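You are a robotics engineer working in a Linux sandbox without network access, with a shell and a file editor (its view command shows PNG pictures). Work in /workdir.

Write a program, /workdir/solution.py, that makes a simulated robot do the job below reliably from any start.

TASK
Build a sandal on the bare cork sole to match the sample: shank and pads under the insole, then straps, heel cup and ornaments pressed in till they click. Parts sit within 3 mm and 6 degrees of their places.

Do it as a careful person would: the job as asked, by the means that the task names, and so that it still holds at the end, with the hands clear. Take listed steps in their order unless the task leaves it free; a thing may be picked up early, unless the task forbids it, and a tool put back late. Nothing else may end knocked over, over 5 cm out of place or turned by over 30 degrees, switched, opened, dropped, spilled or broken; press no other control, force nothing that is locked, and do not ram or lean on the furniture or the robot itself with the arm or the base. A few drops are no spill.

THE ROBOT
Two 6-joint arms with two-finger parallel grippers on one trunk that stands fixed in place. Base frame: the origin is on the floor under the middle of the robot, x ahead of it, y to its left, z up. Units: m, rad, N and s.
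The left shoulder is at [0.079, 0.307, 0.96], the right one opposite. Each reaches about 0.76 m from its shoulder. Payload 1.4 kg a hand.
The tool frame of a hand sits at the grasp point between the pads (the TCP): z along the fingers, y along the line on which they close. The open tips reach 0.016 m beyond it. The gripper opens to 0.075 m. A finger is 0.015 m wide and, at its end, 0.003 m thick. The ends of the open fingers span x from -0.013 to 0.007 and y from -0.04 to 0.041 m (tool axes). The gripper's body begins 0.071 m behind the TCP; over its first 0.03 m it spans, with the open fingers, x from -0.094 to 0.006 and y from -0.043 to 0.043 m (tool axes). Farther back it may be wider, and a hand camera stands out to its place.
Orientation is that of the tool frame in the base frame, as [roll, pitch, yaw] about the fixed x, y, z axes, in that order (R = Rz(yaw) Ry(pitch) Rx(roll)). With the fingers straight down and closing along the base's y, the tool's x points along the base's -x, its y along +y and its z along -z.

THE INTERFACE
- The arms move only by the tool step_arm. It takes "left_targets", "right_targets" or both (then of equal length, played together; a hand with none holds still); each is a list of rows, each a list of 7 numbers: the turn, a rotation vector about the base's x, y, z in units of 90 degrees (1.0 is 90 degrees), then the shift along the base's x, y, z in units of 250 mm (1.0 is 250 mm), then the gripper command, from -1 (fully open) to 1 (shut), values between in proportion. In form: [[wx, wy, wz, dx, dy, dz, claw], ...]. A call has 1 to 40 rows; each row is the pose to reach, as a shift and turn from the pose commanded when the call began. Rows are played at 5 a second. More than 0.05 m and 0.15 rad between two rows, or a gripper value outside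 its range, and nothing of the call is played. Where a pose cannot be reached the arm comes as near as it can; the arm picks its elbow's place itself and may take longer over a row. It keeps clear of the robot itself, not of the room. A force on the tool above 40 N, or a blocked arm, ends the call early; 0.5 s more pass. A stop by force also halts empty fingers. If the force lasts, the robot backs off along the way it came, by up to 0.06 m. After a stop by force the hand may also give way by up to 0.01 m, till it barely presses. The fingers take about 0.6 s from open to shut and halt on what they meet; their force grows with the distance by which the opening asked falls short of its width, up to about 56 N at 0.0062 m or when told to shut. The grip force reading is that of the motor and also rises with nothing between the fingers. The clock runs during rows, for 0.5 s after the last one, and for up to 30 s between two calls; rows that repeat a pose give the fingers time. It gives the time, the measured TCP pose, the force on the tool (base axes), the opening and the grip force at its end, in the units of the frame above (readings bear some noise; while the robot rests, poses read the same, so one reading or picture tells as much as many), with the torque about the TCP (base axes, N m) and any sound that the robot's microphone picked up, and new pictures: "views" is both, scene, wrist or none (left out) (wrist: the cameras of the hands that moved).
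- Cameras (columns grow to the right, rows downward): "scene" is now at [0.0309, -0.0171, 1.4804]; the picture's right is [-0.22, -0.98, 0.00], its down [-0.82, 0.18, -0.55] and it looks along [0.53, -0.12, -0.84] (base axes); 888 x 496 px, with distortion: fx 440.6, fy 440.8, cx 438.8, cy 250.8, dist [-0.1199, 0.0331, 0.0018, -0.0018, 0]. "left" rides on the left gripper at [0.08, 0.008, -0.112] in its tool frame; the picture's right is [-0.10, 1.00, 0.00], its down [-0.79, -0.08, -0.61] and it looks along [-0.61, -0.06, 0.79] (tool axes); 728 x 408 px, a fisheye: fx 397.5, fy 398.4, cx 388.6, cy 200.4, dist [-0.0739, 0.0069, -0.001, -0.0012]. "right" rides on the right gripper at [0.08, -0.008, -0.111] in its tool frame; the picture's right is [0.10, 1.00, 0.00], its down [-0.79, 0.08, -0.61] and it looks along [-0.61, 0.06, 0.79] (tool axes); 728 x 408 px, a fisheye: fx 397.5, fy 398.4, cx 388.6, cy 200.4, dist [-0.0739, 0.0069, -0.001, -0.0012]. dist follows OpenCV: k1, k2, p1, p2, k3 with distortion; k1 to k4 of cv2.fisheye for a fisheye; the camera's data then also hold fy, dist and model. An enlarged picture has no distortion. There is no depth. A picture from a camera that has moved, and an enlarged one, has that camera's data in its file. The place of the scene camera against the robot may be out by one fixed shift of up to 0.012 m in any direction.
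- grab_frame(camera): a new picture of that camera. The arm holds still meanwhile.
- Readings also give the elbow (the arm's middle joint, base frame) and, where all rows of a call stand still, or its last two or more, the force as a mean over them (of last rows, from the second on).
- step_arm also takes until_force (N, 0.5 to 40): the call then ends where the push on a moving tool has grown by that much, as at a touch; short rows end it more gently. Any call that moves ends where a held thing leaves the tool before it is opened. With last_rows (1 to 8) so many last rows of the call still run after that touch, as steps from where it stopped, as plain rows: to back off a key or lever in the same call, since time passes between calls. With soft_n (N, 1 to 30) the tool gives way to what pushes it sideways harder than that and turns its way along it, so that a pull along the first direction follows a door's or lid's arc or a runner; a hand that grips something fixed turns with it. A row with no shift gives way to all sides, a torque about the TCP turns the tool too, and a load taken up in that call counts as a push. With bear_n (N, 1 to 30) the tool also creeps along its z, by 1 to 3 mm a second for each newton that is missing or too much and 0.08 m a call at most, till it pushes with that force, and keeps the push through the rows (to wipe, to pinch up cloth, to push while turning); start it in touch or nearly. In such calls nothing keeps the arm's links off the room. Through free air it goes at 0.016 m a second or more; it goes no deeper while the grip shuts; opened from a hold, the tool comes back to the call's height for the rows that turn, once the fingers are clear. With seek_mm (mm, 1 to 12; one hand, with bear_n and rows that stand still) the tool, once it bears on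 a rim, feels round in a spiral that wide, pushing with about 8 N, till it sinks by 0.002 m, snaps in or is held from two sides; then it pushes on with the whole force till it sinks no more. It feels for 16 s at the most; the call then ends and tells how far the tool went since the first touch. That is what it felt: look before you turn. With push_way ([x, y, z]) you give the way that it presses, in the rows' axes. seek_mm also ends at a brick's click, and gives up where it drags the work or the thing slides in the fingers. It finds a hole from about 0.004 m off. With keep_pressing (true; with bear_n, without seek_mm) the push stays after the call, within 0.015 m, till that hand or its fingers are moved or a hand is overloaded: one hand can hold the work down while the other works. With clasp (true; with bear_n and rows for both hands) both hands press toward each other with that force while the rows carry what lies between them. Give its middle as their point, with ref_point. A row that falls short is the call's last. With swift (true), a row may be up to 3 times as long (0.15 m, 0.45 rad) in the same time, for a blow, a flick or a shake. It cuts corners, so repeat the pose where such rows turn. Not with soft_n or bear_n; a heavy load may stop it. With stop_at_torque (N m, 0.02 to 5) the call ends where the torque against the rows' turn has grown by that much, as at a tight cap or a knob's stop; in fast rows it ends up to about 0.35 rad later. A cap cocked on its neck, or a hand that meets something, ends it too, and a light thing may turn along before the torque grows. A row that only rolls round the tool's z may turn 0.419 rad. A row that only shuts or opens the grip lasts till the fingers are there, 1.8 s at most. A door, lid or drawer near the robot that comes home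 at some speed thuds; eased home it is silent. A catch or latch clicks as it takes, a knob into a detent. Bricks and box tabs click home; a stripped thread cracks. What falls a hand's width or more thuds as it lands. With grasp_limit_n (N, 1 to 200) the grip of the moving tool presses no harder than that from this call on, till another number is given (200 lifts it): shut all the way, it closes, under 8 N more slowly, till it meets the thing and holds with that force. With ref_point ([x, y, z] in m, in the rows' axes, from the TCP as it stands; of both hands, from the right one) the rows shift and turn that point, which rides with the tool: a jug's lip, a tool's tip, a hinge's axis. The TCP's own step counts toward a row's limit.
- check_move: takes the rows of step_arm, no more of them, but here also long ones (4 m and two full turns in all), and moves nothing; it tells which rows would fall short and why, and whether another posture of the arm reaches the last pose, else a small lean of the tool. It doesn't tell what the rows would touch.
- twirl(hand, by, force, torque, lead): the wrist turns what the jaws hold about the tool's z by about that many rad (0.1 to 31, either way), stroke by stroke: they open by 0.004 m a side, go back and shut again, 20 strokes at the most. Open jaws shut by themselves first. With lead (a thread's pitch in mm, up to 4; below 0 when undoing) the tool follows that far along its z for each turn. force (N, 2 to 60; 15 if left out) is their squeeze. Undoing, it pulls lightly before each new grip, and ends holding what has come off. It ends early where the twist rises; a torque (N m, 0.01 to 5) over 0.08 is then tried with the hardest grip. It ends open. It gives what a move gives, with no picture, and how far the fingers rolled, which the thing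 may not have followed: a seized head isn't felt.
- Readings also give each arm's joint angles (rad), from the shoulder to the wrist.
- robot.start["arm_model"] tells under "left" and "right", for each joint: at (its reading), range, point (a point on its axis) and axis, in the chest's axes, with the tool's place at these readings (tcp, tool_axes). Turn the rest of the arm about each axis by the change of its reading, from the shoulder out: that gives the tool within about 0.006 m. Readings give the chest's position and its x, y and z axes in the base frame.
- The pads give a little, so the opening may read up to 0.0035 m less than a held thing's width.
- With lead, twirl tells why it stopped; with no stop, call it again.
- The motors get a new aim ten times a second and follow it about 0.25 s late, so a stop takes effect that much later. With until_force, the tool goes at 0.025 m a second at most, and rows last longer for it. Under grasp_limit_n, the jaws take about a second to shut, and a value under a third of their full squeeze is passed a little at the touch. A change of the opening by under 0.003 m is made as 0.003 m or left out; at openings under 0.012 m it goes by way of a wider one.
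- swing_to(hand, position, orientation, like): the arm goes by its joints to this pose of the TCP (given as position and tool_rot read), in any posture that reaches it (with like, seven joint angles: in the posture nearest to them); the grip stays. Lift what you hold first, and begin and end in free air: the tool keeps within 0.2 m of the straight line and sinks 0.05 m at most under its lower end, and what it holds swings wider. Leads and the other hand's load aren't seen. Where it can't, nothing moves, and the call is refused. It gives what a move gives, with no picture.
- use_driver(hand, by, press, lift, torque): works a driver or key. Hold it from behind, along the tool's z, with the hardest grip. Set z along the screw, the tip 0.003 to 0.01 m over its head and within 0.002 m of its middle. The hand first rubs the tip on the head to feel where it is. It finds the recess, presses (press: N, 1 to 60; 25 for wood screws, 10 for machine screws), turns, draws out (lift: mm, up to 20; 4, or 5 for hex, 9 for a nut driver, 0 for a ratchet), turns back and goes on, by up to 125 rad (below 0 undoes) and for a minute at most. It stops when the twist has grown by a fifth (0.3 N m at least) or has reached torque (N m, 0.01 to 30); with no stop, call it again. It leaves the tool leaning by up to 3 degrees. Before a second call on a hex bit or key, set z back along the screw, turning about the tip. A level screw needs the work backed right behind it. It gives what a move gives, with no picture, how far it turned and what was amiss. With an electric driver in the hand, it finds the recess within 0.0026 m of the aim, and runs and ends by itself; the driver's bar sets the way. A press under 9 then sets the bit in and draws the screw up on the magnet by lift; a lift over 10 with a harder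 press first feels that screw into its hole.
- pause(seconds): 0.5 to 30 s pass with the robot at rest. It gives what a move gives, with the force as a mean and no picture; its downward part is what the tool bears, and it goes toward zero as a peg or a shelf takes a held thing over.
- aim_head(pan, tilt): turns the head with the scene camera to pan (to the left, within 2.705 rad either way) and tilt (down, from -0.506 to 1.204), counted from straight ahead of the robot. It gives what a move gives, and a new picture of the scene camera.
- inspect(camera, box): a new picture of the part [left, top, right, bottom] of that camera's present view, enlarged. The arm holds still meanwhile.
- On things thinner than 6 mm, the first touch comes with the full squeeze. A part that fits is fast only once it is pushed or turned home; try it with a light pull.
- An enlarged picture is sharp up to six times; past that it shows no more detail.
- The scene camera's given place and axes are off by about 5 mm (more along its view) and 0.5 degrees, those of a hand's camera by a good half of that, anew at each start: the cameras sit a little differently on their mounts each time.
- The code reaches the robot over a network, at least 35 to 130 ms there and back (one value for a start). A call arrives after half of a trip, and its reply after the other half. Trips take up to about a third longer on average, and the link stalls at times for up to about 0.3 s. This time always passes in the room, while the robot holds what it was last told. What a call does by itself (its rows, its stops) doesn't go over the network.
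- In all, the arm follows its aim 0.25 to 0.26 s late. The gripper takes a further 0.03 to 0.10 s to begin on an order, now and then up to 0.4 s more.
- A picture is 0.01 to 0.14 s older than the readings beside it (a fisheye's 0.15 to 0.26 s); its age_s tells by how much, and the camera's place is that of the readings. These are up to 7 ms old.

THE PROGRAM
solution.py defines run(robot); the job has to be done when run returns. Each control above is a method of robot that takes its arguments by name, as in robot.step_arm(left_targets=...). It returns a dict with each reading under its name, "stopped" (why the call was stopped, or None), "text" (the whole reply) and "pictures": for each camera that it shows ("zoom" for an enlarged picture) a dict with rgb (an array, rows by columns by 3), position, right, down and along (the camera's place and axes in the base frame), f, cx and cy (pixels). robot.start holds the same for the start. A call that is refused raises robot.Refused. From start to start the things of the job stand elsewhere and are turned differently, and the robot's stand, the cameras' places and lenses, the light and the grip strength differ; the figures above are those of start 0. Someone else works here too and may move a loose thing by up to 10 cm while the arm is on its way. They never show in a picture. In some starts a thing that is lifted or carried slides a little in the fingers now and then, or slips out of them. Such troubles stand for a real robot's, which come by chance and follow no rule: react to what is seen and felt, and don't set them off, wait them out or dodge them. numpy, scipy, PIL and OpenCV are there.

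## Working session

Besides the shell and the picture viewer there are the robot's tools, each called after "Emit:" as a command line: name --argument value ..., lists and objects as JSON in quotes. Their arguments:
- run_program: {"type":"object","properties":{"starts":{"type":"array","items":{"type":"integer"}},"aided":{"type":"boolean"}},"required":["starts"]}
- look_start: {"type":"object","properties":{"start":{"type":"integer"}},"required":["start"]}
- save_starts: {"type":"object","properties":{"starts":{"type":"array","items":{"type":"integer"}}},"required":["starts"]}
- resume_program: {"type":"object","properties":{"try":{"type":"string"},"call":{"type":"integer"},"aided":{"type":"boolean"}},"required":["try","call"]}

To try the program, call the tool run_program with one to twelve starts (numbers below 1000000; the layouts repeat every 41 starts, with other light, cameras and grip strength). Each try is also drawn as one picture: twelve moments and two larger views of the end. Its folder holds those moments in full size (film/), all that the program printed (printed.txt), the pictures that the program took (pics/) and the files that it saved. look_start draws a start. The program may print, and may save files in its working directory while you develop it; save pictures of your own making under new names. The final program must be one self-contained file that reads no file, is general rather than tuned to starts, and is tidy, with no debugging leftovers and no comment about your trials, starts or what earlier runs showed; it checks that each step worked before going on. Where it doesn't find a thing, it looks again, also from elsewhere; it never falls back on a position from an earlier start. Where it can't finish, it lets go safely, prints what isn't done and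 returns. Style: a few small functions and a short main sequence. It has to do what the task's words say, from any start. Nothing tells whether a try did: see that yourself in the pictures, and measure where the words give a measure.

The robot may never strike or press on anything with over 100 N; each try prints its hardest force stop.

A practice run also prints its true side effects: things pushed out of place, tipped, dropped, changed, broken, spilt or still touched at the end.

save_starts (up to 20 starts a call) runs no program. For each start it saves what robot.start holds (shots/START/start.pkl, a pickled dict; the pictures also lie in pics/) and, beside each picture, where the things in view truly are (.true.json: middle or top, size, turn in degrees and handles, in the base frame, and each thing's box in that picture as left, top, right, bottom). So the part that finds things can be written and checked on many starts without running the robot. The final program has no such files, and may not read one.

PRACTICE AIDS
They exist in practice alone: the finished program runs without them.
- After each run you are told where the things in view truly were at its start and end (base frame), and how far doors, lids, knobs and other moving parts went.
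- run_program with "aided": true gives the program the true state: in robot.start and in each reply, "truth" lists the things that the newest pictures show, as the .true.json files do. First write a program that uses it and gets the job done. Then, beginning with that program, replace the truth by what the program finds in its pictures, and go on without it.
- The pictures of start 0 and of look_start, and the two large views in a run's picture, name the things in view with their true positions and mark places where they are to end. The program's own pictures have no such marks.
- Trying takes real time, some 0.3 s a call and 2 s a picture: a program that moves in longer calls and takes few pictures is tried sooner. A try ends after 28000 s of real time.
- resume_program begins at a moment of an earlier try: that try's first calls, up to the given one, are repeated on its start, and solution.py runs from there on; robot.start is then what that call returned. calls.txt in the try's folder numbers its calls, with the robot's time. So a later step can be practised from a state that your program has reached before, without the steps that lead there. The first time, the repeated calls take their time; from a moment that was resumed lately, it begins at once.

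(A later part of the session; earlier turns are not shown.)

```bash
cd /workdir && wc -l src/*.py && cat src/70_bench.py
```

```text
   219 src/10_geom.py
   199 src/20_models.py
   188 src/30_vision.py
   243 src/40_find.py
   199 src/50_arm.py
   358 src/60_plan.py
   283 src/70_bench.py
   143 src/80_work.py
   269 src/85_fit.py
   107 src/90_main.py
  2208 total


# ---------------------------------------------------------------- the bench

class Bench:
    """The hands, and what is known of where things are."""

    def __init__(self, robot):
        self.rig = Rig(robot)
        self.hands = [Hand(self.rig, side) for side in ("left", "right")]
        self.table, self.poses, self.built, self.strayed = None, {}, (), set()
        self.correction = np.eye(4)

    def solid(self, name):
        return sandal(self.built) if name == "sole" else SOLIDS[name]

    def things(self, *without):
        return [(self.solid(name), T) for name, T in self.poses.items() if name not in without]

    def room(self, *without):
        sunk = {name: shift(0, 0, -0.002 if name in ("block", "rest", "stand") else 0) @ T for name, T in self.poses.items()}
        return Room(self.table, [(self.solid(name), T) for name, T in sunk.items() if name not in without])

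    def in_view(self, hand, *without):
        """What the hand's camera may see besides these things."""
        near = [(solid, T) for solid, T in self.things(*without) if np.linalg.norm(T[:3, 3] - hand.tool[:3, 3]) < 0.35]
        held = [(SOLIDS[hand.held], hand.tool @ hand.hold)] if hand.held and hand.held not in without else []
        return near + held + [(fingers(round(hand.width, 1)), hand.tool)]

    def park(self, hand):
        goal = TUCKED + [1.1 * hand.outward, 0, 0, 0, 0, 0]
        if np.abs(hand.joints - goal).max() > 0.1:
            hand.go(*(route(hand, goal, self.room()) if self.poses else [np.r_[hand.joints[0], goal[1:]], goal]))

    def travel(self, hand, goal):
        """Takes a hand to these joint positions, with the other out of the way."""
        self.park(self.hands[hand is self.hands[0]])
        load = apply(hand.hold, few(SOLIDS[hand.held].skin[0])) if hand.held else None
        hand.go(*route(hand, goal, self.room(), load))


def overview(bench):
    """The table as seen from straight above, put together from enlarged pictures of the head's camera."""
    for hand in bench.hands:
        bench.park(hand)
    lens = bench.rig("aim_head", pan=0.0, tilt=1.0)["pictures"]["scene"]
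    shots = []
    for xs, ys in itertools.product(((0.12, 0.34), (0.33, 0.57), (0.56, 0.9)), ((-0.72, -0.23), (-0.24, 0.24), (0.23, 0.72))):
        corners = np.array(list(itertools.product(xs, ys, [TABLE_Z])))
        pixels = np.clip(raw_pixels(lens, apply(inv(Picture(lens).T), corners)), 0, lens["rgb"].shape[1::-1])
        box = np.r_[pixels.min(0), pixels.max(0)].astype(int).tolist()
        shots.append(bench.rig("inspect", camera="scene", box=box)["pictures"]["zoom"])
    return top_view(shots)


def loose(bench):
    return [name for name in SEATS if name not in bench.built]


def note(bench, found):
    """Takes down the poses of things that were found, and of the supports that some of them lie on."""
    for name, T in found.items():
        if perched(name, T):
            bench.poses[name] = T
            continue
        bench.poses[name] = T = settled(name, T)
        if name in SUPPORTS and T[2, 3] > TABLE_Z + 0.006 and name != "buckle":
            bench.poses.setdefault(SUPPORTS[name][0], raised(T, -SUPPORTS[name][1]))


def wanted(bench):
    """The solids of all things that should be on the table."""
    held = [hand.held for hand in bench.hands]
    return {name: bench.solid(name) for name in ("sole", "sample", "stand", "sign", *loose(bench)) if name not in held}


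def survey(bench, least=0.015):
    """Finds what the head's camera shows; what has not moved by so much keeps the place that is known for it."""
    view = overview(bench)
    if bench.table is None:
        bench.table = find_table(view)
    back = inv(bench.correction)
    found = Finder(view, bench.table + back[:2, 3]).search(wanted(bench), {name: back @ T for name, T in bench.poses.items()})
    for name, T in found.items():
        T = settled(name, bench.correction @ T)
        if name not in bench.poses or unseated(name, T, bench.poses[name]) > least:
            note(bench, {name: T})


def scan(bench, spot):
    """Looks down on a spot with a hand's camera for things that are missing, also on top of others."""
    room = bench.room()
    ways = [(unit(spot - (hand.forward(joints) @ hand.mount)[:3, 3])[2], hand, joints)
            for hand in bench.hands for joints in viewpoints(hand, room, spot, 0.25, 0.33, 0.12)]
    if ways:
        _, hand, joints = min(ways, key=lambda way: way[0])
        hand.opening = OPEN
        bench.travel(hand, joints)
        picture = hand.look(spot + level(oblong(0.3, 0.3), 0))
        review(bench, hand, picture, list(bench.poses), 0.025)
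        missing = {name: solid for name, solid in wanted(bench).items() if name not in bench.poses}
        seats = {name: bench.poses["sole"] @ SEATS[name] for name in bench.strayed & set(UPPERS)}
        found = Finder(picture, bench.table, bench.in_view(hand)).search(missing, seats)
        trace("scan", spot * 100, {n: (middle_of(n, T) * 1e3).round() for n, T in found.items()})
        note(bench, found)


def fit_mount(hand, views):
    """Corrects the place of the hand's camera by where it shows the fingers: views are pictures with their openings."""
    T, info = np.eye(4), belief(np.eye(4), hand.mount, [0.002] * 3 + [0.005] * 3)
    for reach in (30, 20, 12, 8, 5, 3, 3):
        H, g = info.copy(), info @ gap(np.eye(4), T)
        for picture, width in views:
            picture = picture.placed(hand.mount)
            outline = Outline(picture, fingers(round(width, 1)), T)
            J, (offset, power) = slopes(picture, outline, T), outline.measure(picture, reach)
            w = np.clip(power / 0.6, 0, 1) ** 2 * ~outline.plain * (outline.points[:, 2] > -0.025) * min(1, outline.spacing / 12)
            w /= ((1 + (offset / (0.5 * reach)) ** 2) * 0.25 * reach) ** 2
            H, g = H + J.T @ (w[:, None] * J), g + J.T @ (w * offset)
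        T = nudged(T, np.linalg.solve(H, g))
    hand.mount = inv(T) @ hand.mount


def fit_offsets(bench, sightings, guess):
    """Joint offsets and the sole's pose that agree with all sightings: hand, joint readings, sole in the camera's frame."""
    def sole(x):
        return shift(*x[12:14], 0) @ guess @ pose(turn(2, x[14]))

    def errors(x):
        for hand, offsets in zip(bench.hands, x[:12].reshape(2, 6)):
            hand.adjust(offsets.copy())
        gaps = [gap(hand.forward(joints + hand.offsets) @ hand.mount @ seen, sole(x)) for hand, joints, seen in sightings]
        spreads = np.repeat([0.0015, 0.005] * len(gaps) + [0.01, 0.04] * 2 + [0.012], 3)
        return np.r_[np.ravel(gaps), x] / spreads

    x = least_squares(errors, np.zeros(15), loss="soft_l1", f_scale=2).x
    bench.poses["sole"] = sole(x)
    errors(x)


def sight_sole(bench, hand):
    """Fits the sole, whose place is only roughly known, to a picture that shows the fingers too."""
    T, solid, own = bench.poses["sole"], bench.solid("sole"), bench.in_view(hand)[-1:]
    picture = hand.look(np.r_[apply(T, solid.points), apply(hand.tool, fingers(hand.opening).points)])
    fit = Fit([(picture, own)], solid, T, belief(T, picture.T, [0.02] * 3 + [0.06] * 3), (30, 24, 16, 12, 8, 5, 3, 3),
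              swung(picture, solid, T, 0.05, own), 900)
    trace("calibration", hand, picture, solid, fit, T, own)
    return picture, fit


def study(bench, hand, guess, sightings):
    """A hand looks at the sole and its own fingers from several sides. Gives the pictures with their openings."""
    fit_offsets(bench, sightings, guess)
    for far, aside in ((0.34, 0.12), (0.38, 0.2), (0.5, 0.25)):
        spots = viewpoints(hand, bench.room(), guess[:3, 3] + TOP * MM * UP, 0.2, far, 0.09, aside)
        if len(spots) > 20:
            break
    apart, views = 10 + hand.forward(spots)[:, 2, 3], []
    for opening in (75, 20, 60, 35, 50, 75, 20, 60, 35):
        hand.opening, goal = opening, spots[apart.argmax()]
        apart = np.minimum(apart, np.linalg.norm((spots - goal) * [1.5, 1, 1, 1, 1, 0.5], axis=1))
        with contextlib.suppress(Trouble):
            bench.travel(hand, goal)
            picture, fit = sight_sole(bench, hand)
            if fit.quality > 0.5:
                views.append((picture.placed(hand.mount), hand.width))
                sightings.append((hand, hand.joints - hand.offsets, inv(picture.T) @ fit.T))
                fit_offsets(bench, sightings, guess)
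        if len(views) == 6:
            break
    return views


def calibrate(bench):
    """Learns where the hands truly are, and does so afresh if the sole was moved meanwhile."""
    for _ in range(3):
        guess, sightings = bench.poses["sole"], []
        views = {hand: study(bench, hand, guess, sightings) for hand in bench.hands}
        bench.poses["sole"] = guess
        survey(bench, 0.005)
        if bench.poses["sole"] is guess:
            break
    for hand in bench.hands:
        if len(views[hand]) < 3:
            raise Trouble("a hand's camera does not make out the sole")
        fit_mount(hand, views[hand])
    fit_offsets(bench, sightings, guess)
    moved_by = shift(bench.poses["sole"][:3, 3] - guess[:3, 3])
    bench.poses.update({name: moved_by @ T for name, T in bench.poses.items() if name != "sole"})
    bench.table, bench.correction = bench.table + moved_by[:2, 3], moved_by @ bench.correction


def trace(*what):
    pass


def reaches(picture, T, first, least=3):
    """Ever shorter distances (pixels) over which to look for edges near a pose, from so many millimetres down."""
    return np.maximum(np.geomspace(first, 0.5, 5) * MM * picture.scale(T[:3, 3]), least)


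def doubtful(name, fit, least):
    """Whether a fit is too poor to trust; silver and the buckle's back mirror what is round them, and so show fewer edges."""
    return fit.quality < least * (0.7 if name == "large stud" or name == "buckle" and fit.T[2, 2] < 0.3 else 1)


def best_fit(fits, enough=0.85):
    """The first of these fits that is good enough, or else the best; a later one has to be clearly better."""
    best = None
    for fit in fits:
        best = fit if best is None or fit.quality > best.quality + 0.05 else best
        if best.quality > enough:
            break
    return best


def unevenness(picture, name, T, others):
    """How far the brightness strays from an even slope where the flat underside of a stud would show."""
    radius, view = SOLIDS[name].high[0] / MM, inv(picture.T)
    face = np.concatenate([level(circle(share * radius, n=40), STUD_PIN) for share in np.linspace(0.4, 0.88, 6)]) * MM
    local = apply(view @ T, face)
    depths = [solid.hit(view @ place, local[:, :2] / local[:, 2:])[0] for solid, place in [(SOLIDS[name], T), *others]]
    face = face[np.min(depths, 0) > local[:, 2] - 0.3 * MM]
    if len(face) < 20:
        return np.inf
    seen = picture.read(picture.pixels(apply(T, face))[None], 0.3 + 0.25 * MM * picture.scale(T[:3, 3]))[0, :, 0]
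    strays = least_squares(lambda slope: 100 * face @ slope - seen, np.zeros(3), loss="soft_l1", f_scale=0.003).fun
    return np.percentile(np.abs(strays), 70)


def refit(bench, hand, picture, name, reach, doubt=0.0):
    """Fits a thing that lies within reach (metres) of its known place to a hand's picture.
    Where the fit is worse than doubt, the thing may have come to lean on another or fallen over."""
    solid, known, others = bench.solid(name), bench.poses[name], bench.in_view(hand, name)
    middle, eye = middle_of(name, known), picture.T[:3, 3]

    def fitted(T, far=1.0, aloft=False):
        height = 0.005 if aloft else 0.002
        roll = 0.15 if aloft else 0.1 if name == "heel cup" or name not in ARCHES and T[2, 2] < 0.95 or T[2, 2] < -0.5 else 0.012
        weights, own = np.array([reach, reach, 2 * height]) ** -2, middle_of(name, T)
        ray = middle_of(name, swung(picture, solid, T, reach, others[-1:])) - eye
        start = shift(eye + far * ray * ((weights * ray) @ (own - eye)) / ((weights * ray) @ ray) - own) @ T
        prior = belief(T, shift(own), [0.01, 0.01, height, roll, roll, 0.1])
        return Fit([(picture, others)], solid, T, prior, reaches(picture, T, 3.5, 5 if name in STUDS else 3), start)

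    fit = best_fit(fitted(known, far, perched(name, known)) for far in (1, 0.96, 1.04, 0.92, 1.08))
    if fit.quality < doubt:
        floors = {0.0, round(max(0, lowest(name, known)), 2)}
        tilted = [fitted(turned(name, known, prop), far, True) for prop in PROPS for far in (1, 1.05)]
        fallen = [fitted(lying(name, tilt, *middle[:2], yaw, floor), 1, floor > 0) for floor in floors if name in CARRIERS
                  for tilt in TILTS[name] for yaw in yaws_of(name, tilt, 30)]
        fit = max(fit, *tilted, *fallen, key=lambda f: f.quality + 0.08 * (f is fit) - 0.04 * (f in tilted))
    if doubt and name in STUDS:
        ways = [fit, fitted(fit.T @ pose(turn(0, np.pi), [0, 0, 16.2 * MM]), 1, perched(name, fit.T))]
        dome, pin = sorted(ways, key=lambda f: f.T[:3, 2] @ (middle - eye))
        trace("evenness", dome.quality, pin.quality, unevenness(picture, name, pin.T, others[-1:]) * 100)
        even = unevenness(picture, name, pin.T, others[-1:]) < 0.027
        fit = pin if pin.quality - dome.quality > (-0.27 if even else 0.15) else dome
    trace(name, hand, picture, solid, fit, known, others)
    return fit


def review(bench, hand, picture, names, reach):
    """Corrects the places of those of these things that a hand's picture shows."""
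    for name in names:
        middle = middle_of(name, bench.poses[name])
        if name not in ("block", "rest") and picture.shows(middle) and np.linalg.norm(middle - picture.T[:3, 3]) < 0.38:
            fit = refit(bench, hand, picture, name, reach)
            if fit.quality > 0.65 and fit.seen > 100:
                note(bench, {name: fit.T})


def watch(bench, hand, name, reach, wide=False):
    """Looks at a loose part and notes where it is; a wide look notes its neighbours too."""
    points = apply(bench.poses[name], SOLIDS[name].points)
    margin = (0.09 if wide else reach) * np.array([[1, 0, 0], [-1, 0, 0], [0, 1, 0], [0, -1, 0]])
    picture = hand.look((few(points)[:, None] + margin).reshape(-1, 3))
    fit = refit(bench, hand, picture, name, reach, 0.88 if name in bench.strayed else 0.65)
    if doubtful(name, fit, 0.45 if name in bench.strayed else 0.55):
        raise Trouble(f"the {name} is not where it was")
    bench.poses[name] = fit.T
    if wide:
        review(bench, hand, picture, [other for other in bench.poses if other != name], reach)
```

```bash
cd /workdir && cat src/80_work.py src/90_main.py
```

```text
# ---------------------------------------------------------------- taking and putting down

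SQUEEZE = {"insole": 20, "heel pad": 20, "forefoot pad": 20}
SMALL = ("heel pad", "forefoot pad", *CARRIERS)


def approach(bench, name, plan):
    """Brings a hand close to the part and sees exactly where that lies. Gives the hand, the grasp and the tool's pose."""
    last = None
    for habit in (1, 4, 20, 40, 80, 80):
        hand, grasp, tool = plan.choose(bench.poses[name], bench.room(name), habit)
        off = gap(backed(tool, STANDOFF), hand.tool)
        if hand is last and np.linalg.norm(off[:3]) < 0.006 and np.linalg.norm(off[3:]) < 0.06:
            return hand, grasp, tool
        hand.opening = grasp.opening if hand is last else max(grasp.opening, 60)
        hovers, play = hand.inverse(np.array([backed(tool, by) for by in (STANDOFF, 0.05, 0.07, 0.09)]))
        clear = (play > 0.03) & (bench.room().clearance(hand, hovers, hand_balls(hand.opening))[0] > 0.01)
        hand.tried = hovers[:1]
        bench.travel(hand, hovers[0 if hand is last else np.flatnonzero(clear).max(initial=0)])
        watch(bench, hand, name, 0.008 if hand is last else 0.025, wide=hand is not last)
        last = hand
    raise Trouble(f"the hand does not get to the {name}")


def held_points(hand):
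    return apply(hand.tool @ hand.hold, few(SOLIDS[hand.held].points))


def check_hold(bench, hand, picture=None, spread=(0.001, 0.0003, 0.001, 0.01, 0.03, 0.01)):
    """Measures how the part sits between the fingers, where it may have slid. A small part's range takes a close look."""
    name, tool, wide = hand.held, hand.tool, picture is not None
    picture, solid = picture or hand.look(held_points(hand)), (CLOSE_UP if hand.grasp.final else SOLIDS)[name]
    T, others, pads = tool @ hand.hold, bench.in_view(hand, name), tool @ shift(0, 0, 0.012)

    def fits():
        slack = belief(T, pads, (0.004, 0.0005, 0.004, 0.04, 0.15, 0.04))
        rough = (Fit([(picture, others)], SOLIDS[name], T, slack, reaches(picture, tool, 5),
                     swung(picture, SOLIDS[name], T, reach, others[-1:])).T for reach in (0.002, 0.012))
        for guess in itertools.chain([T], rough):
            yield Fit([(picture, others)], solid, guess, belief(guess, pads, spread), reaches(picture, tool, 2), count=800)
        for lean in (0, -0.25, 0.25) if name in STUDS and not wide else ():
            guess = turned(name, T, Rotation.from_rotvec(lean * tool[:3, 0]).as_matrix())
            slack = belief(guess, pose(tool[:3, :3], middle_of(name, T)), (0.002, 0.001, 0.002, 0.1, 0.1, 0.1))
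            yield Fit([(picture, others)], solid, guess, slack, np.r_[reaches(picture, tool, 3)[:2], reaches(picture, tool, 2)], count=800)

    fit = best_fit(fits(), 0.93 if name in STUDS and not wide else 0.85)
    trace("hold " + name, hand, picture, solid, fit, T, others)
    if doubtful(name, fit, 0.75 if name == "shank" and not wide and not hand.failed else 0.4):
        raise Trouble(f"the {name} is not held as it should be")
    step, ray = middle_of(name, fit.T) - middle_of(name, T), unit(middle_of(name, T) - picture.T[:3, 3])
    slid = np.ptp(picture.pixels(apply(np.array([fit.T, T]), solid.points)), axis=0).max() / picture.scale(T[:3, 3])
    steady = wide and name in ("shank", *SMALL) and slid < 0.9 * MM
    hand.hold = inv(tool) @ (shift(step - ray * (ray @ step)) @ T if steady else fit.T)
    if wide and name in SMALL and not steady:
        check_hold(bench, hand, spread=(0.004, 0.0005, 0.004, 0.04, 0.1, 0.04))


def feel(hand, name, T, tool):
    """The shift from where a part seems to lie to where it is felt: on its top, or for a stud on the table beside it."""
    ray = unit(middle_of(name, T) - (hand.tool @ hand.mount)[:3, 3])
    opening, height = (hand.opening, TABLE_Z + lowest(name, T)) if name in STUDS else (0, top_of(name, T)[2])
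    hand.grip(opening)
    touch = raised(tool, height - apply(tool, tips(0))[:, 2].min())
    hand.reach(backed(raised(touch, 0.007), 0.015), raised(touch, 0.007))
    hand.reach(raised(touch, -0.005), free=False)
    rise = np.clip((hand.tool - touch)[2, 3], -0.006, 0.006)
    trace("felt", name, gap(hand.tool, touch)[:3] * 1000, hand.reading("ft_force"))
    hand.reach(raised(touch, rise + 0.006))
    return shift(rise * np.r_[ray[2] * ray[:2], 1])


def pick(bench, name, plan):
    hand, grasp, tool = approach(bench, name, plan)
    T, hand.opening = bench.poses[name], grasp.opening
    tilted = perched(name, T) or name not in STUDS and T[2, 2] < 0.99
    if tilted or name in UPPERS or name == "shank" and not grasp.final:
        hand.reach(backed(tool, 0.02), tool)
    else:
        tool = feel(hand, name, T, tool) @ tool
        hand.grip(grasp.opening)
        hand.reach(tool)
    for slack, above in zip(np.linspace(1, 1.5, 6) * MM, np.array([8, 5, 3, 3, 3, 3]) * MM):
        off = gap(tool, hand.tool)
        trace("at grasp", off * 1000)
        if -0.6 < off[2] / slack < 1.1 and np.linalg.norm(off[:3]) < 2.2 * slack:
            break
        if off[2] < -above:
            hand.reach(raised(hand.tool, 0.02))
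            raise Trouble("something is in the way of the fingers")
        hand.reach(tool)
    hand.held, hand.grasp, hand.origin = name, grasp, hand.tool
    hand.hold = shift((inv(hand.tool) @ tool)[:3, 3] * [1, 0, 1]) @ inv(grasp.T)
    del bench.poses[name]
    hand.grip(0, grasp_limit_n=SQUEEZE.get(name, 30))
    trace("gripped", name, hand.width, grasp.width, hand.reading("finger_force"))
    if hand.width < 0.4 * grasp.width - 1:
        raise Trouble(f"the fingers missed the {name}")
    hand.reach(raised(tool, 0.025))
    check_hold(bench, hand, spread=(0.001, 0.0005, 0.001, *[0.02 if name in PADS else 0.04] * 3))
    return hand


def let_go(hand):
    """Opens the fingers and draws them back; gives the pose at which the part was left."""
    T, tool = hand.tool @ hand.hold, hand.tool
    hand.push(tool, T[:3, 3], 0 * UP, 1)
    hand.grip(max(hand.grasp.opening, 13))
    hand.held = None
    hand.reach(tool @ shift(0.008 * hand.grasp.away), tool @ shift(0.025 * hand.grasp.away))
    return T


def put_down(bench, hand, goal):
    name = hand.held
    bench.travel(hand, hand.inverse(raised(goal, 0.02) @ inv(hand.hold))[0])
    with contextlib.suppress(Trouble):
        check_hold(bench, hand)
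    hand.reach(raised(goal, 0.005) @ inv(hand.hold), raised(goal, -0.003) @ inv(hand.hold), free=False)
    trace("put down", gap(hand.tool @ hand.hold, goal) * 1000)
    bench.poses[name] = settled(name, let_go(hand))
    bench.strayed |= {name} & set(CARRIERS)


def put_back(bench, hand):
    """Takes what the hand still holds to where it came from."""
    hand.grip(0)
    if hand.width > 1:
        hand.reach(raised(hand.tool, 0.015))
        bench.travel(hand, hand.inverse(raised(hand.origin, 0.02))[0])
        hand.reach(raised(hand.origin, 0.006), hand.origin, free=False)


def empty(bench, hand, seated):
    """Frees a hand after a mishap; its part is put back unless it is seated."""
    if not seated:
        with contextlib.suppress(*MISHAPS):
            put_back(bench, hand)
    bench.poses[hand.held] = hand.tool @ hand.hold
    with contextlib.suppress(*MISHAPS):
        let_go(hand)
    hand.held = None


# ---------------------------------------------------------------- the job

def locate(bench, name, near=None, overall=True):
    """Finds a thing: close to where it was last, then from the head, then all over the table with the hands' cameras."""
    if near is not None and name not in bench.poses:
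        scan(bench, np.r_[np.clip(near[:2, 3], bench.table[0] + 0.05, bench.table[1] - 0.05), TABLE_Z])
    if overall and name not in bench.poses:
        survey(bench)
    grid = [np.r_[bench.table[0] + (x, y), TABLE_Z] for y in np.linspace(0.14, 1.06, 6) for x in (0.1, 0.3)]
    neighbour = bench.poses.get(SUPPORTS.get(name, ("stand",))[0]) if near is None else near
    for spot in sorted(grid, key=lambda spot: 0 if neighbour is None else np.linalg.norm(spot - neighbour[:3, 3])):
        if name not in bench.poses:
            scan(bench, spot)
    if name not in bench.poses:
        raise Missing(f"the {name} is nowhere to be seen")


def recover(bench, name, T, within, slack):
    """Coaxes an inlay that was seen at T into its hollow, if it is no farther than this from there; tells whether it did."""
    seat_pose = bench.poses["sole"] @ SEATS[name]
    twin = min(twins_of(name), key=lambda twin: np.linalg.norm(gap(T, seat_pose @ twin)))
    if name not in INLAYS or unseated(name, T, seat_pose @ twin) > within:
        return False
    hand, bench.poses[name] = min(bench.hands, key=lambda hand: np.linalg.norm(hand.base - T[:3, 3])), T
    hand.opening, tool = 0, fingertip_at(bench, hand, name, top_of(name, T), 0)
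    bench.travel(hand, hand.inverse(raised(tool, 0.025))[0])
    coax(bench, hand, name, T, twin, slack)
    return True


def attempt(bench, name, last, tries):
    """One try at a part that was last seen in this pose against the sole."""
    if "sole" in bench.strayed:
        survey(bench)
        bench.strayed.remove("sole")
    last = None if last is None else bench.poses["sole"] @ last
    if tries % 2 and last is not None and recover(bench, name, last, 0.02, 0.2 * (tries - 1) * MM):
        return
    locate(bench, name, last, overall=tries % 3 != 2)
    if not (tries and recover(bench, name, bench.poses[name], 0.008 if name == "insole" else 0.003, 0.2 * tries * MM)):
        install(bench, name)


def build(bench, name):
    """Installs one part, and starts on it afresh after any mishap."""
    last, before = None, len(bench.rig.clicks)
    for hand in bench.hands:
        hand.tried, hand.failed = [], []
    for tries in range(10):
        try:
            return attempt(bench, name, last, tries)
        except MISHAPS as trouble:
            print(f"{name}: {trouble}")
            trace("TROUBLE", trouble)
            if isinstance(trouble, Missing) and tries > 3:
                break
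        clicked = name not in INLAYS and bench.rig.clicked(before)
        for hand in bench.hands:
            hand.tried, hand.failed = [], [*hand.failed, *hand.tried]
            if hand.held:
                empty(bench, hand, clicked)
        if clicked:
            return
        last = inv(bench.poses["sole"]) @ bench.poses.pop(name) if name in bench.poses else last
        bench.strayed.add(name)
    raise Trouble(f"the {name} could not be fitted")


def secure(bench):
    """Presses the ornaments, and their straps with them, once more if a part was heard to come loose."""
    for name, hand in itertools.product(CARRIERS, bench.hands):
        if sum(bench.rig.clicks) < len(UPPERS) + len(CARRIERS):
            with contextlib.suppress(Trouble):
                press_home(bench, hand, name)
    if sum(bench.rig.clicks) < len(UPPERS) + len(CARRIERS):
        print("A part came loose again and could not be pressed home.")


def prepare(bench):
    """Learns where the table and all things are, and where the hands truly are."""
    for hand in bench.hands:
        hand.synchronise()
    survey(bench)
    locate(bench, "sole")
    calibrate(bench)
    for name in wanted(bench):
        with contextlib.suppress(Trouble):
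            locate(bench, name, overall=False)


def run(robot):
    bench = Bench(robot)
    try:
        prepare(bench)
        for name in SEATS:
            build(bench, name)
            bench.built += (name,)
            bench.poses.pop(name, None)
            trace("built", name)
        secure(bench)
    except MISHAPS as trouble:
        print(f"Stopped: {trouble}. Not fitted: {', '.join(loose(bench))}.")
    for hand in bench.hands:
        with contextlib.suppress(*MISHAPS):
            bench.park(hand)
```

```bash
cd /workdir && cat src/60_plan.py
```

```text
# ---------------------------------------------------------------- planning

LEANS, STANDOFF = range(-50, 51, 10), 0.035
STOP_TILTS = {**dict.fromkeys(UPPERS, (0, 90)), **{name: TILTS[name][1:2] for name in STUDS}}
HALF_TURNS = {"heel cup": (120,), "buckle": (74, 180), **dict.fromkeys(STUDS, (90,))}
SIGHT_LINE = np.linspace((80, 0, -112), (45, 0, -35), 4) * MM


@functools.lru_cache(maxsize=80)
def hand_balls(opening):
    """Balls (x, y, z, radius) that stand for the gripper, in the tool frame."""
    depths = np.r_[16:-24:-4, -24:-63:-9.5]
    front, back, inner, outer = (np.interp(-depths, -np.array(FINGER_RINGS)[:, 0], v) for v in np.array(FINGER_RINGS).T[1:])
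    edges = [(front, outer), (back, np.minimum(outer, inner + 3)), ((front + back) / 2, outer / 2 + 1)]
    balls = [np.c_[x, side * (opening / 2 + y), depths, (16 - depths) / 20] for x, y in edges for side in (-1, 1)]
    balls.append(np.c_[tips(opening) / MM, np.zeros(4)])
    balls.append([(-92, side * (opening / 2 + y), -54, 2) for side in (-1, 1) for y in (4, 16, 28)])
    balls.append([(x, y, -75, 12) for x in (-88, -44, 0) for y in np.linspace(-1, 1, 5) * max(35, opening / 2 + 15)])
    balls.append([(85, 0, -115, 23), (45, 0, -115, 24), (-44, 0, -115, 38), (-44, 0, -155, 38)])
    return np.concatenate(balls) * MM


class Room:
    """Distances to the things on the table, to the wall, to the furniture beside the table and to the robot's body."""
    CELL, LAYERS = 0.002, 80

    def __init__(self, table, things):
        self.table, self.corner = table, np.r_[table[0] - 0.04, TABLE_Z]
        heights = np.zeros(((TABLE_SIZE + 0.08) / self.CELL).astype(int))
        for solid, T in things:
            points = (apply(T, solid.skin[0]) - self.corner) / self.CELL
            cells = np.clip(np.rint(points[:, :2]).astype(int), 0, np.array(heights.shape) - 1)
            np.maximum.at(heights, tuple(cells.T), points[:, 2] - 1)
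        layers = [np.full(heights.shape, 0.06, np.float32)]
        for k in range(self.LAYERS):
            across = (cv2.distanceTransform((heights <= k).astype(np.uint8), cv2.DIST_L2, 3) - 0.5) * self.CELL
            layers.append(np.minimum(across, layers[-1] + 0.8 * self.CELL))
        self.field = np.stack(layers[1:], -1)

    def distances(self, points):
        """From the things, from the surroundings and from the table's top."""
        x, y, z = np.moveaxis(points, -1, 0)
        cells = np.clip(np.rint((points - self.corner) / self.CELL).astype(int), 0, np.array(self.field.shape) - 1)
        things = self.field[tuple(np.moveaxis(cells, -1, 0))] + np.maximum(z - TABLE_Z - self.LAYERS * self.CELL, 0)
        inside = np.minimum(y - self.table[0, 1], self.table[1, 1] - y)
        beside = np.minimum(np.max([inside + 0.045, z - 0.99, 0.12 - x], 0),
                            np.max([inside + 0.11, z - 1.25, self.table[0, 0] + 0.07 - x], 0))
        plate = np.hypot(np.maximum(x - 0.16, 0), np.maximum(np.abs(z - 0.826) - 0.032, 0)) - 0.002
        trunk = np.maximum(x - 0.105, z - 0.96)
        return np.array([things, np.min([beside, self.table[1, 0] - x, plate, trunk], 0), z - TABLE_Z])

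    def distance(self, points):
        return self.distances(points)[:2].min(0)

    def clearances(self, arm, joints, balls):
        """The least of each of those distances for an arm in these postures."""
        T, points, axes = arm.chain(joints)
        links = np.stack([points[:, 2], points[:, 2:4].mean(1), points[:, 3], points[:, 4] + 0.062 * axes[:, 4],
                          points[:, 4] - 0.04 * axes[:, 4]], 1)
        centres = np.concatenate([apply(T, balls[:, :3]), links], 1).astype(np.float32)
        return (self.distances(centres) - np.r_[balls[:, 3], 0.055, 0.05, 0.05, 0.04, 0.04]).min(-1)

    def clearance(self, arm, joints, balls):
        """Least distance of an arm from everything but the table, and its least height over that."""
        things, around, height = self.clearances(arm, joints, balls)
        return np.minimum(things, around), height


class Grasp:
    """A way to hold a part: the tool's pose in the part's frame, and the width between the fingers (mm)."""

    def __init__(self, name, flip, centre, axis, lean, ahead=-UP, spare=5, floor=None, wall=False, pinch=None, cost=0.0,
                 final=True):
        self.cost, self.final, self.width = cost, final, np.inf
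        for _ in range(4 if wall else 1):
            y = unit(np.array(axis, float))
            z = Rotation.from_rotvec(y * np.radians(lean)).apply(unit(ahead - y * (y @ ahead)))
            R = np.c_[np.cross(y, z) * flip, y * flip, z]
            self.T = pose(R, (np.array(centre) - 13 * z) * MM)
            if floor is not None:
                self.T[2, 3] += floor * MM - apply(self.T, tips(0))[:, 2].min()
            held = self.between(name, 20 if wall else 80)
            if len(held) < 12:
                return
            if wall:
                normal = R @ np.linalg.svd(held - held.mean(0), full_matrices=False)[2][2]
                axis = normal * np.sign(normal @ y)
        low, high = held[:, 1].min(), held[:, 1].max()
        if pinch is not None:
            off = abs(apply(self.T, held[held[:, 1] > high - 0.3] * MM)[:, 1].mean() / MM - pinch)
            if off > 2:
                return
        self.T, self.away = self.T @ shift(0, (low + high) / 2 * MM, 0), unit(-z - 2 * ahead) @ R
        if held[:, 2].min() > -50 and (high - low < 8.5 or not wall):
            self.width, self.opening = high - low, round(min(OPEN, high - low + 2 * spare))

    def entries(self, askew):
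        """Poses of the tool in which to shut the fingers: a thin part turns into line when it is pinched askew."""
        angles = np.array([-0.42, -0.21, 0.21, 0.42]) * min(1, 10 / self.width)
        turns = np.r_[turn(0, angles), turn(2, angles)] if askew else np.eye(3)[None]
        return self.T @ shift(0, 0, 0.013) @ pose(turns) @ shift(0, 0, -0.013)

    def between(self, name, reach):
        """Points of the part (mm, tool frame) that lie in the fingers' way."""
        x, y, z = points = apply(inv(self.T), SOLIDS[name].skin[0]).T / MM
        rings = np.array(FINGER_RINGS)
        back, outer = (np.interp(-z, -rings[:, 0], rings[:, k]) for k in (2, 4))
        return points.T[(z < 17) & (x < 7.5) & (x > np.minimum(back, -7.5)) & (np.abs(y) < reach / 2 + outer)]


def strap_grasps(name):
    """From above by the edges; by the wall while it lies on an edge; and by a leg, aslant, to stand it up."""
    (line, normals), edge = arch_of(name), SLOTS[name][3] / 2 + 3
    yield from (dict(centre=(0, 0, line[:, 1].max() - 5), axis=(0, 1, 0), lean=lean, spare=4) for lean in LEANS)
    legs = [(0, z, slant) for z in (11, 13, 17, 24, 32) for slant in (-45, 43, 47, 51, 53) if z < 0.5 * line[:, 1].max()]
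    walls = [(i, line[i, 1], slant) for i in np.linspace(1, len(line) // 2, 5).astype(int) for slant in range(-45, 46, 15)]
    for (i, z, slant), side in itertools.product(legs + walls, (1, -1)):
        yield dict(centre=(line[i, 0], side * (edge - (edge / 2 - 3 if slant > 30 else 9)), z), lean=side * slant, wall=True,
                   axis=(normals[i, 0], 0, normals[i, 1]), ahead=np.array([0, -side, 0]), spare=6, final=False)


def cup_grasps(_):
    """Across both sides, where a press bears on all tabs alike; across the front, to stand it up; or by the rim."""
    for y, lean in itertools.product((11, 14, 17, 20), LEANS):
        yield dict(centre=(0, y, 38), axis=(1, 0, 0), lean=lean, pinch=CUP_MIDDLE)
    for lean in range(-180, 46, 15):
        yield dict(centre=(0, 35, 24), axis=(1, 0, 0), lean=lean, final=False)
    wall = curve(mirrored(CUP_WALL), 29)
    for i, lean in itertools.product((2, 5, 8, 11, 14, 17, 20, 23, 26), range(-75, 76, 15)):
        yield dict(centre=wall[i] - 8 * UP, axis=(*normals_of(wall)[i], 0), lean=lean, spare=4, wall=True, cost=2,
                   final=7 < i < 21)


def round_grasps(name):
    """With the lowest corner of the pads at the middle; and from all sides, for a stud that has fallen over."""
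    for lean in range(0, 56, 5):
        c, s = np.cos(np.radians(lean)), np.sin(np.radians(lean))
        aside = 7.7 * c - 4.2 * s - np.interp(lean, (0, 15, 30, 55), (7.7, 3.7, 1.8, -1))
        yield dict(centre=(0, aside, 0), axis=(1, 0, 0), lean=lean, floor=5.3 if name in STUDS else 3.3)
    for lean, corner in itertools.product(range(0, 181, 15) if name in STUDS else (), (-5.3, 5.3)):
        centre = turn(0, np.radians(lean)) @ (0, corner, 1.5) + 8 * UP
        yield dict(centre=centre, axis=(1, 0, 0), lean=lean, cost=0.5, final=False)


def flat_grasps(name):
    """Square to the part's sides; or askew, where there is no other way to reach it."""
    centre, floor, axes = {"shank": ((0, 0, 0), 1.5, (0,)), "forefoot pad": ((0, 0, 0), 3.3, (90, 0, 35, -35)),
                           "insole": ((-2, -18, 0), -4.5, (1.7,)), "buckle": ((0, 0, 0), 2.4, (90, 0, 65, -65))}[name]
    for (rank, yaw), lean in itertools.product(enumerate(axes), (-57, *LEANS, 57)):
        yield dict(centre=centre, axis=turn(2, np.radians(yaw))[:, 0], lean=lean, cost=1.5 * rank, final=rank < 2,
                   floor=0.3 if name == "buckle" and rank else floor)
    if name == "shank":
        for y, slope, lean in itertools.product((-27, 27), (-30, -20, -10, 10, 20, 30), (-25, 0, 25)):
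            yield dict(centre=(0, y, 1), axis=turn(1, np.radians(slope))[:, 0], lean=lean, cost=abs(slope) / 10, final=False)
    elif name == "buckle":
        for lean, corner in itertools.product((*range(-180, 180, 15), -130, 130), (-4, 0, 4)):
            yield dict(centre=turn(0, np.radians(lean)) @ (0, corner, 1.5) + UP, axis=(1, 0, 0), lean=lean, cost=2, final=False)
    elif name == "insole":
        for lean in (-40, -30, *range(-20, 21, 5), 30, 40):
            yield dict(centre=centre, axis=(1, 0.03, 0), lean=lean, floor=0.6, cost=2 + abs(lean) / 5)
        for slope, lean in itertools.product((-12, -6, 6, 12), (-20, 0, 20)):
            yield dict(centre=(-2, -18, -abs(slope) / 2), axis=(1, 0.03, np.radians(slope)), lean=lean, cost=3, final=False)


@functools.cache
def grasps_of(name):
    ways = strap_grasps if name in ARCHES else cup_grasps if name in UPPERS else round_grasps if name in ROUND else flat_grasps
    grasps = [Grasp(name, flip, **way) for way in ways(name) for flip in (1, -1)]
    return [grasp for grasp in grasps if grasp.width < OPEN - 4]


def grazing(tools, least):
    """By how much the camera's view of the fingers is less steep than this."""
    return np.maximum(least - tools[..., 2, :3] @ unit(SIGHT_LINE[0]), 0)


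def seating_cost(name, grasp):
    """Cost of seeing the part and its seat from a low angle; infinite for a grasp that cannot seat it."""
    return grazing(grasp.T, 0.6) * (30 if name == "insole" else 10) if grasp.final else np.inf


def posture_costs(arm, room, tools, opening):
    """Cost of bringing the tool to each of these poses; infinite where that cannot be done."""
    costs, can = np.full(len(tools), np.inf), np.flatnonzero(tools[:, 2, 2] < -0.5)
    joints, play = arm.inverse(tools[can])
    can, joints, play = (v[play > 0.06] for v in (can, joints, play))
    hover, hover_play = arm.inverse(backed(tools[can], STANDOFF + 0.005))
    play = np.min([play, hover_play, arm.inverse(raised(tools[can], 0.02))[1]], 0)
    can, joints, hover, play = (v[play > 0.04] for v in (can, joints, hover, play))
    if len(can):
        balls = hand_balls(opening)
        free, height = room.clearance(arm, joints, balls)
        free = np.minimum(free, room.clearance(arm, hover, balls[balls[:, 2] < -0.05])[0])
        cramped = 0.006 / np.maximum(free, 2e-4) - 5000 * np.minimum(free, 0) + 0.001 / np.maximum(height, 1e-4)
        strained = 4 * (1 + tools[can, 2, 2]) + 0.08 / play + np.interp(joints[:, 2], (0.5, 0.8, 1.1, 1.4), (9, 3, 0.8, 0))
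        blinkered = 3 * np.clip(1 - room.distance(apply(tools[can], SIGHT_LINE)).min(1) / 0.035, 0, 1)
        costs[can] = np.where((free > -0.004) & (height > 0.0005), cramped + strained + blinkered, np.inf)
    return costs


def laid_down(name, poses, grip, opening):
    """Resting poses of a held part, leant and lifted just enough for the hand to clear the table, and what that costs."""
    _, first, kind = np.unique(poses[:, 2].round(4) + 0.0, axis=0, return_index=True, return_inverse=True)
    leans, balls = np.radians([0, -3, 3, -6, 6, -9, 9]), hand_balls(opening)
    turns = grip @ pose(turn(1, leans)) @ inv(grip)
    ways = poses[first, None] @ turns
    bottom = apply(ways, SOLIDS[name].points)[..., 2].min(-1)
    drop = np.maximum(bottom + 0.0015 - (apply(ways @ grip, balls[:, :3])[..., 2] - balls[:, 3]).min(-1), 0)
    costs = np.where(drop < 0.015, 25 * np.abs(leans) + 0.7 * drop / MM, np.inf)
    best = (kind.ravel(), costs.argmin(1)[kind.ravel()])
    return pose(p=np.outer((TABLE_Z - bottom + drop)[best], UP)) @ poses @ turns[best[1]], costs[best]


def grasp_costs(arms, room, name, poses):
    """Costs by arm, grasp and pose of the part."""
    return np.array([[g.cost + posture_costs(arm, room, poses @ g.T, g.opening) for g in grasps_of(name)] for arm in arms])


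def stop_costs(arms, room, name, poses):
    """Costs of putting the part down, and of taking it up, by arm, grasp and resting pose."""
    costs = np.full((2, len(arms), len(grasps_of(name)), len(poses)), np.inf, np.float32)
    for (a, arm), (g, grasp) in itertools.product(enumerate(arms), enumerate(grasps_of(name))):
        laid, awkward = laid_down(name, poses, grasp.T, grasp.opening)
        can = np.isfinite(awkward)
        costs[:, a, g, can] = grasp.cost + awkward[can] + posture_costs(arm, room, laid[can] @ grasp.T, grasp.opening)
        costs[1, a, g] += np.where(awkward > 0.65, np.inf, 12 * grazing(laid @ grasp.T, 0.4))
    return costs


def free_places(name, room, tilts):
    """Resting poses on free spots of the table, for a part to be put down and taken anew."""
    (x0, y0), (x1, y1) = room.table
    spots = np.array([(x, y, TABLE_Z) for x in np.arange(max(x0 + 0.06, 0.26), min(x1 - 0.07, 0.58), 0.01)
                      for y in np.arange(max(y0 + 0.12, -0.5), min(y1 - 0.12, 0.5), 0.01)])
    free = room.distance(spots) - min(SOLIDS[name].radius, 0.042)
    merit, chosen = np.where(free > 0.008, np.minimum(free, 0.04), 0), []
    while merit.max() > 0 and len(chosen) < 36:
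        chosen.append(spots[merit.argmax()])
        merit[np.linalg.norm(spots - chosen[-1], axis=1) < 0.055] = 0
    poses = [lying(name, tilt, x, y, yaw) for x, y, _ in chosen for tilt in tilts for yaw in yaws_of(name, tilt, 20)]
    poses = np.reshape(poses, (-1, 4, 4))
    points = apply(poses, few(SOLIDS[name].skin[0]))
    return poses[(room.distance(points).min(1) > 0.008) & ((points[..., :2] > room.table[0]) & (points[..., :2] < room.table[1])).all((1, 2))]


class Plan:
    """What the rest of a part's way to its seat costs, by arm and grasp, directly or by way of stops on the table."""

    def __init__(self, arms, name, T, seat_pose, room):
        self.arms, self.name, self.room, self.twins = arms, name, room, twins_of(name)
        self.half_turns = HALF_TURNS.get(name, ()) if T[2, 2] < -0.3 else ()
        self.stops = self.onward = None
        self.seats = shift(0, 0, 0.012 if name in INLAYS else 0.005) @ seat_pose @ self.twins
        self.ahead = 2 * grasp_costs(arms, room, name, self.seats).min(2) + [seating_cost(name, g) for g in grasps_of(name)]

    def consider_stops(self):
        """Works out in which poses the part can be put down, and the cost from each onward."""
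        if self.stops is None:
            places = free_places(self.name, self.room, STOP_TILTS.get(self.name, (0,)) + self.half_turns)
            twins = self.twins[::12 if self.name in STUDS else 2 if self.name in ROUND else 1]
            self.stops = (places[:, None] @ twins).reshape(-1, 4, 4)
            down, up = stop_costs(self.arms, self.room, self.name, self.stops)
            if self.half_turns:
                rests = np.array([settled(self.name, T) @ twins for T in places]).reshape(-1, 4, 4)
                up = stop_costs(self.arms, self.room, self.name, rests)[1]
            for _ in range(3):
                onward = (up + self.ahead[..., None]).min((0, 1)).reshape(-1, len(twins)).min(1)
                self.onward = 6 + np.repeat(onward, len(twins))
                self.ahead = np.minimum(self.ahead, (down + self.onward).min(2, initial=np.inf))

    def options(self, T, room, habit, askew):
        """The best of the ways to take the part at T: its whole cost, its own share of that, arm, grasp and tool pose."""
        grasps, rest = grasps_of(self.name), (afloat if perched(self.name, T) else settled)(self.name, T)
        tools = np.array([(rest @ self.twins[:, None] @ grasp.entries(askew)).reshape(-1, 4, 4) for grasp in grasps])
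        openings = [min(OPEN, grasp.opening + 8 * askew) for grasp in grasps]
        own = np.array([[grasp.cost + 4 * askew + posture_costs(arm, room, *way) for grasp, *way in zip(grasps, tools, openings)]
                        for arm in self.arms]) + 12 * grazing(tools, 0.4)
        if (own + self.ahead[..., None]).min() > 10.5:
            self.consider_stops()
        tools = T @ inv(rest) @ tools
        costs = own + self.ahead[..., None]
        for cost, arm in zip(costs, self.arms):
            hovers = arm.inverse(backed(tools, STANDOFF))[0]
            cost += habit * np.minimum(np.abs(hovers - arm.joints).max(-1), 0.6)
            cost += sum(4 * np.exp(-10 * np.square(hovers - joints).sum(-1)) for joints in arm.failed)
        a, g, k = np.unravel_index(costs.argmin(), costs.shape)
        grasp = copy.copy(grasps[g])
        grasp.opening = openings[g]
        return costs[a, g, k], own[a, g, k], self.arms[a], grasp, tools[g, k]

    def choose(self, T, room, habit):
        """The best arm, grasp and tool pose for the part at T: by habit near the present posture, and unlike any that failed."""
        best = self.options(T, room, habit, False)
        if best[1] > 12 or np.isinf(best[0]):
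            best = min(best, self.options(T, room, habit, True), key=lambda option: option[0])
        if np.isinf(best[0]):
            raise Trouble(f"no hand can get at the {self.name}")
        return best[2:]

    def goal(self, arm, grasp, grip):
        """Where to take the part, given the tool's true pose in its frame, and whether that is the seat."""
        opening = grasp.opening
        direct = 2 * posture_costs(arm, self.room, self.seats @ grip, opening) + seating_cost(self.name, grasp)
        if direct.min() > 9:
            self.consider_stops()
            poses, awkward = laid_down(self.name, self.stops, grip, opening)
            away = np.abs(arm.inverse(poses @ grip)[0] - arm.joints).max(-1)
            costs = posture_costs(arm, self.room, poses @ grip, opening) + awkward + self.onward + 0.3 * away
            if costs.min(initial=np.inf) < direct.min():
                return poses[costs.argmin()], False
        if np.isinf(direct.min()):
            raise Trouble(f"there is no place for the {self.name}")
        return self.seats[direct.argmin()], True


def route(hand, goal, room, load=None):
    """Corners of a short, clear way to these joint positions. A load (points in the tool frame) stays over the table."""
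    def lifts(joints):
        raised = [hand.inverse(shift(0, 0, h) @ hand.forward(joints)) for h in (0.03, 0.06, 0.1, 0.15)]
        return [joints] + [u for u, play in raised if play > 0.04]

    def drawn_in(joints, part):
        return joints + part * (TUCKED - joints) * [0, 1, 1, 1, 1, 0]

    start, best = hand.joints, (np.inf, None)
    balls = hand_balls(round(max(hand.width, hand.opening)))
    balls = balls if load is None else np.r_[balls, np.c_[load, np.zeros(len(load))]]
    for a, b, part in itertools.product(lifts(start), lifts(goal), (0, 0.25, 0.55, 1)):
        corners = np.array([start, a, drawn_in(a, part), drawn_in(b, part), b, goal])
        run = np.r_[0, np.cumsum(np.abs(np.diff(corners, axis=0)) @ [0.4, 0.4, 0.3, 0.2, 0.2, 0.08])]
        if run[-1] < best[0]:
            at = np.linspace(0, run[-1], int(run[-1] / 0.015) + 2)
            path = np.stack([np.interp(at, run, joint) for joint in corners.T], 1)
            free = room.clearances(hand, path, balls).T
            ends = np.minimum(free[0], free[-1])
            margins = np.minimum((0.035, 0.025, 0.025), ends + (1, 0.01, 1))
            touches = (free < np.minimum(ends, 0.002) - 0.001).sum(0)
            cost = run[-1] + 800 * (np.maximum(margins - free, 0) ** 2).sum() + touches @ (10, 20, 10)
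            if load is not None:
                cost += 2 * np.maximum(room.table[0] + 0.04 - hand.forward(path)[:, :2, 3], 0).sum()
            best = min(best, (cost, [c for c, step in zip(corners[1:], np.diff(run)) if step > 1e-6] or [goal]), key=lambda b: b[0])
    if best[0] > 20:
        raise Trouble("there is no clear way")
    return best[1]


def viewpoints(hand, room, point, near, far, height, aside=0.12):
    """Joint positions, at least so high over the table, at which the hand's camera sees this point above the fingers."""
    middle, spread = np.array([0, 0.4, 1.5, 0.7, 0, 0]), np.array([1.4, 0.8, 1.0, 0.75, 0.6, 1.8])
    joints = middle + spread * np.random.default_rng(0).uniform(-1, 1, (120000, 6))
    local = apply(inv(hand.forward(joints) @ hand.mount), np.array([point]))[:, 0]
    distance = np.linalg.norm(local, axis=1)
    joints = joints[(unit(local) @ unit(np.array([0, -0.17, 1])) > np.cos(aside)) & (distance > near) & (distance < far)]
    free, above = room.clearance(hand, joints, hand_balls(OPEN))
    tools = hand.forward(joints)
    return joints[(free > 0.04) & (above > height) & (tools[:, 2, 2] < -0.6) & ((tools @ hand.mount)[:, 2, 2] < -0.6)]
```

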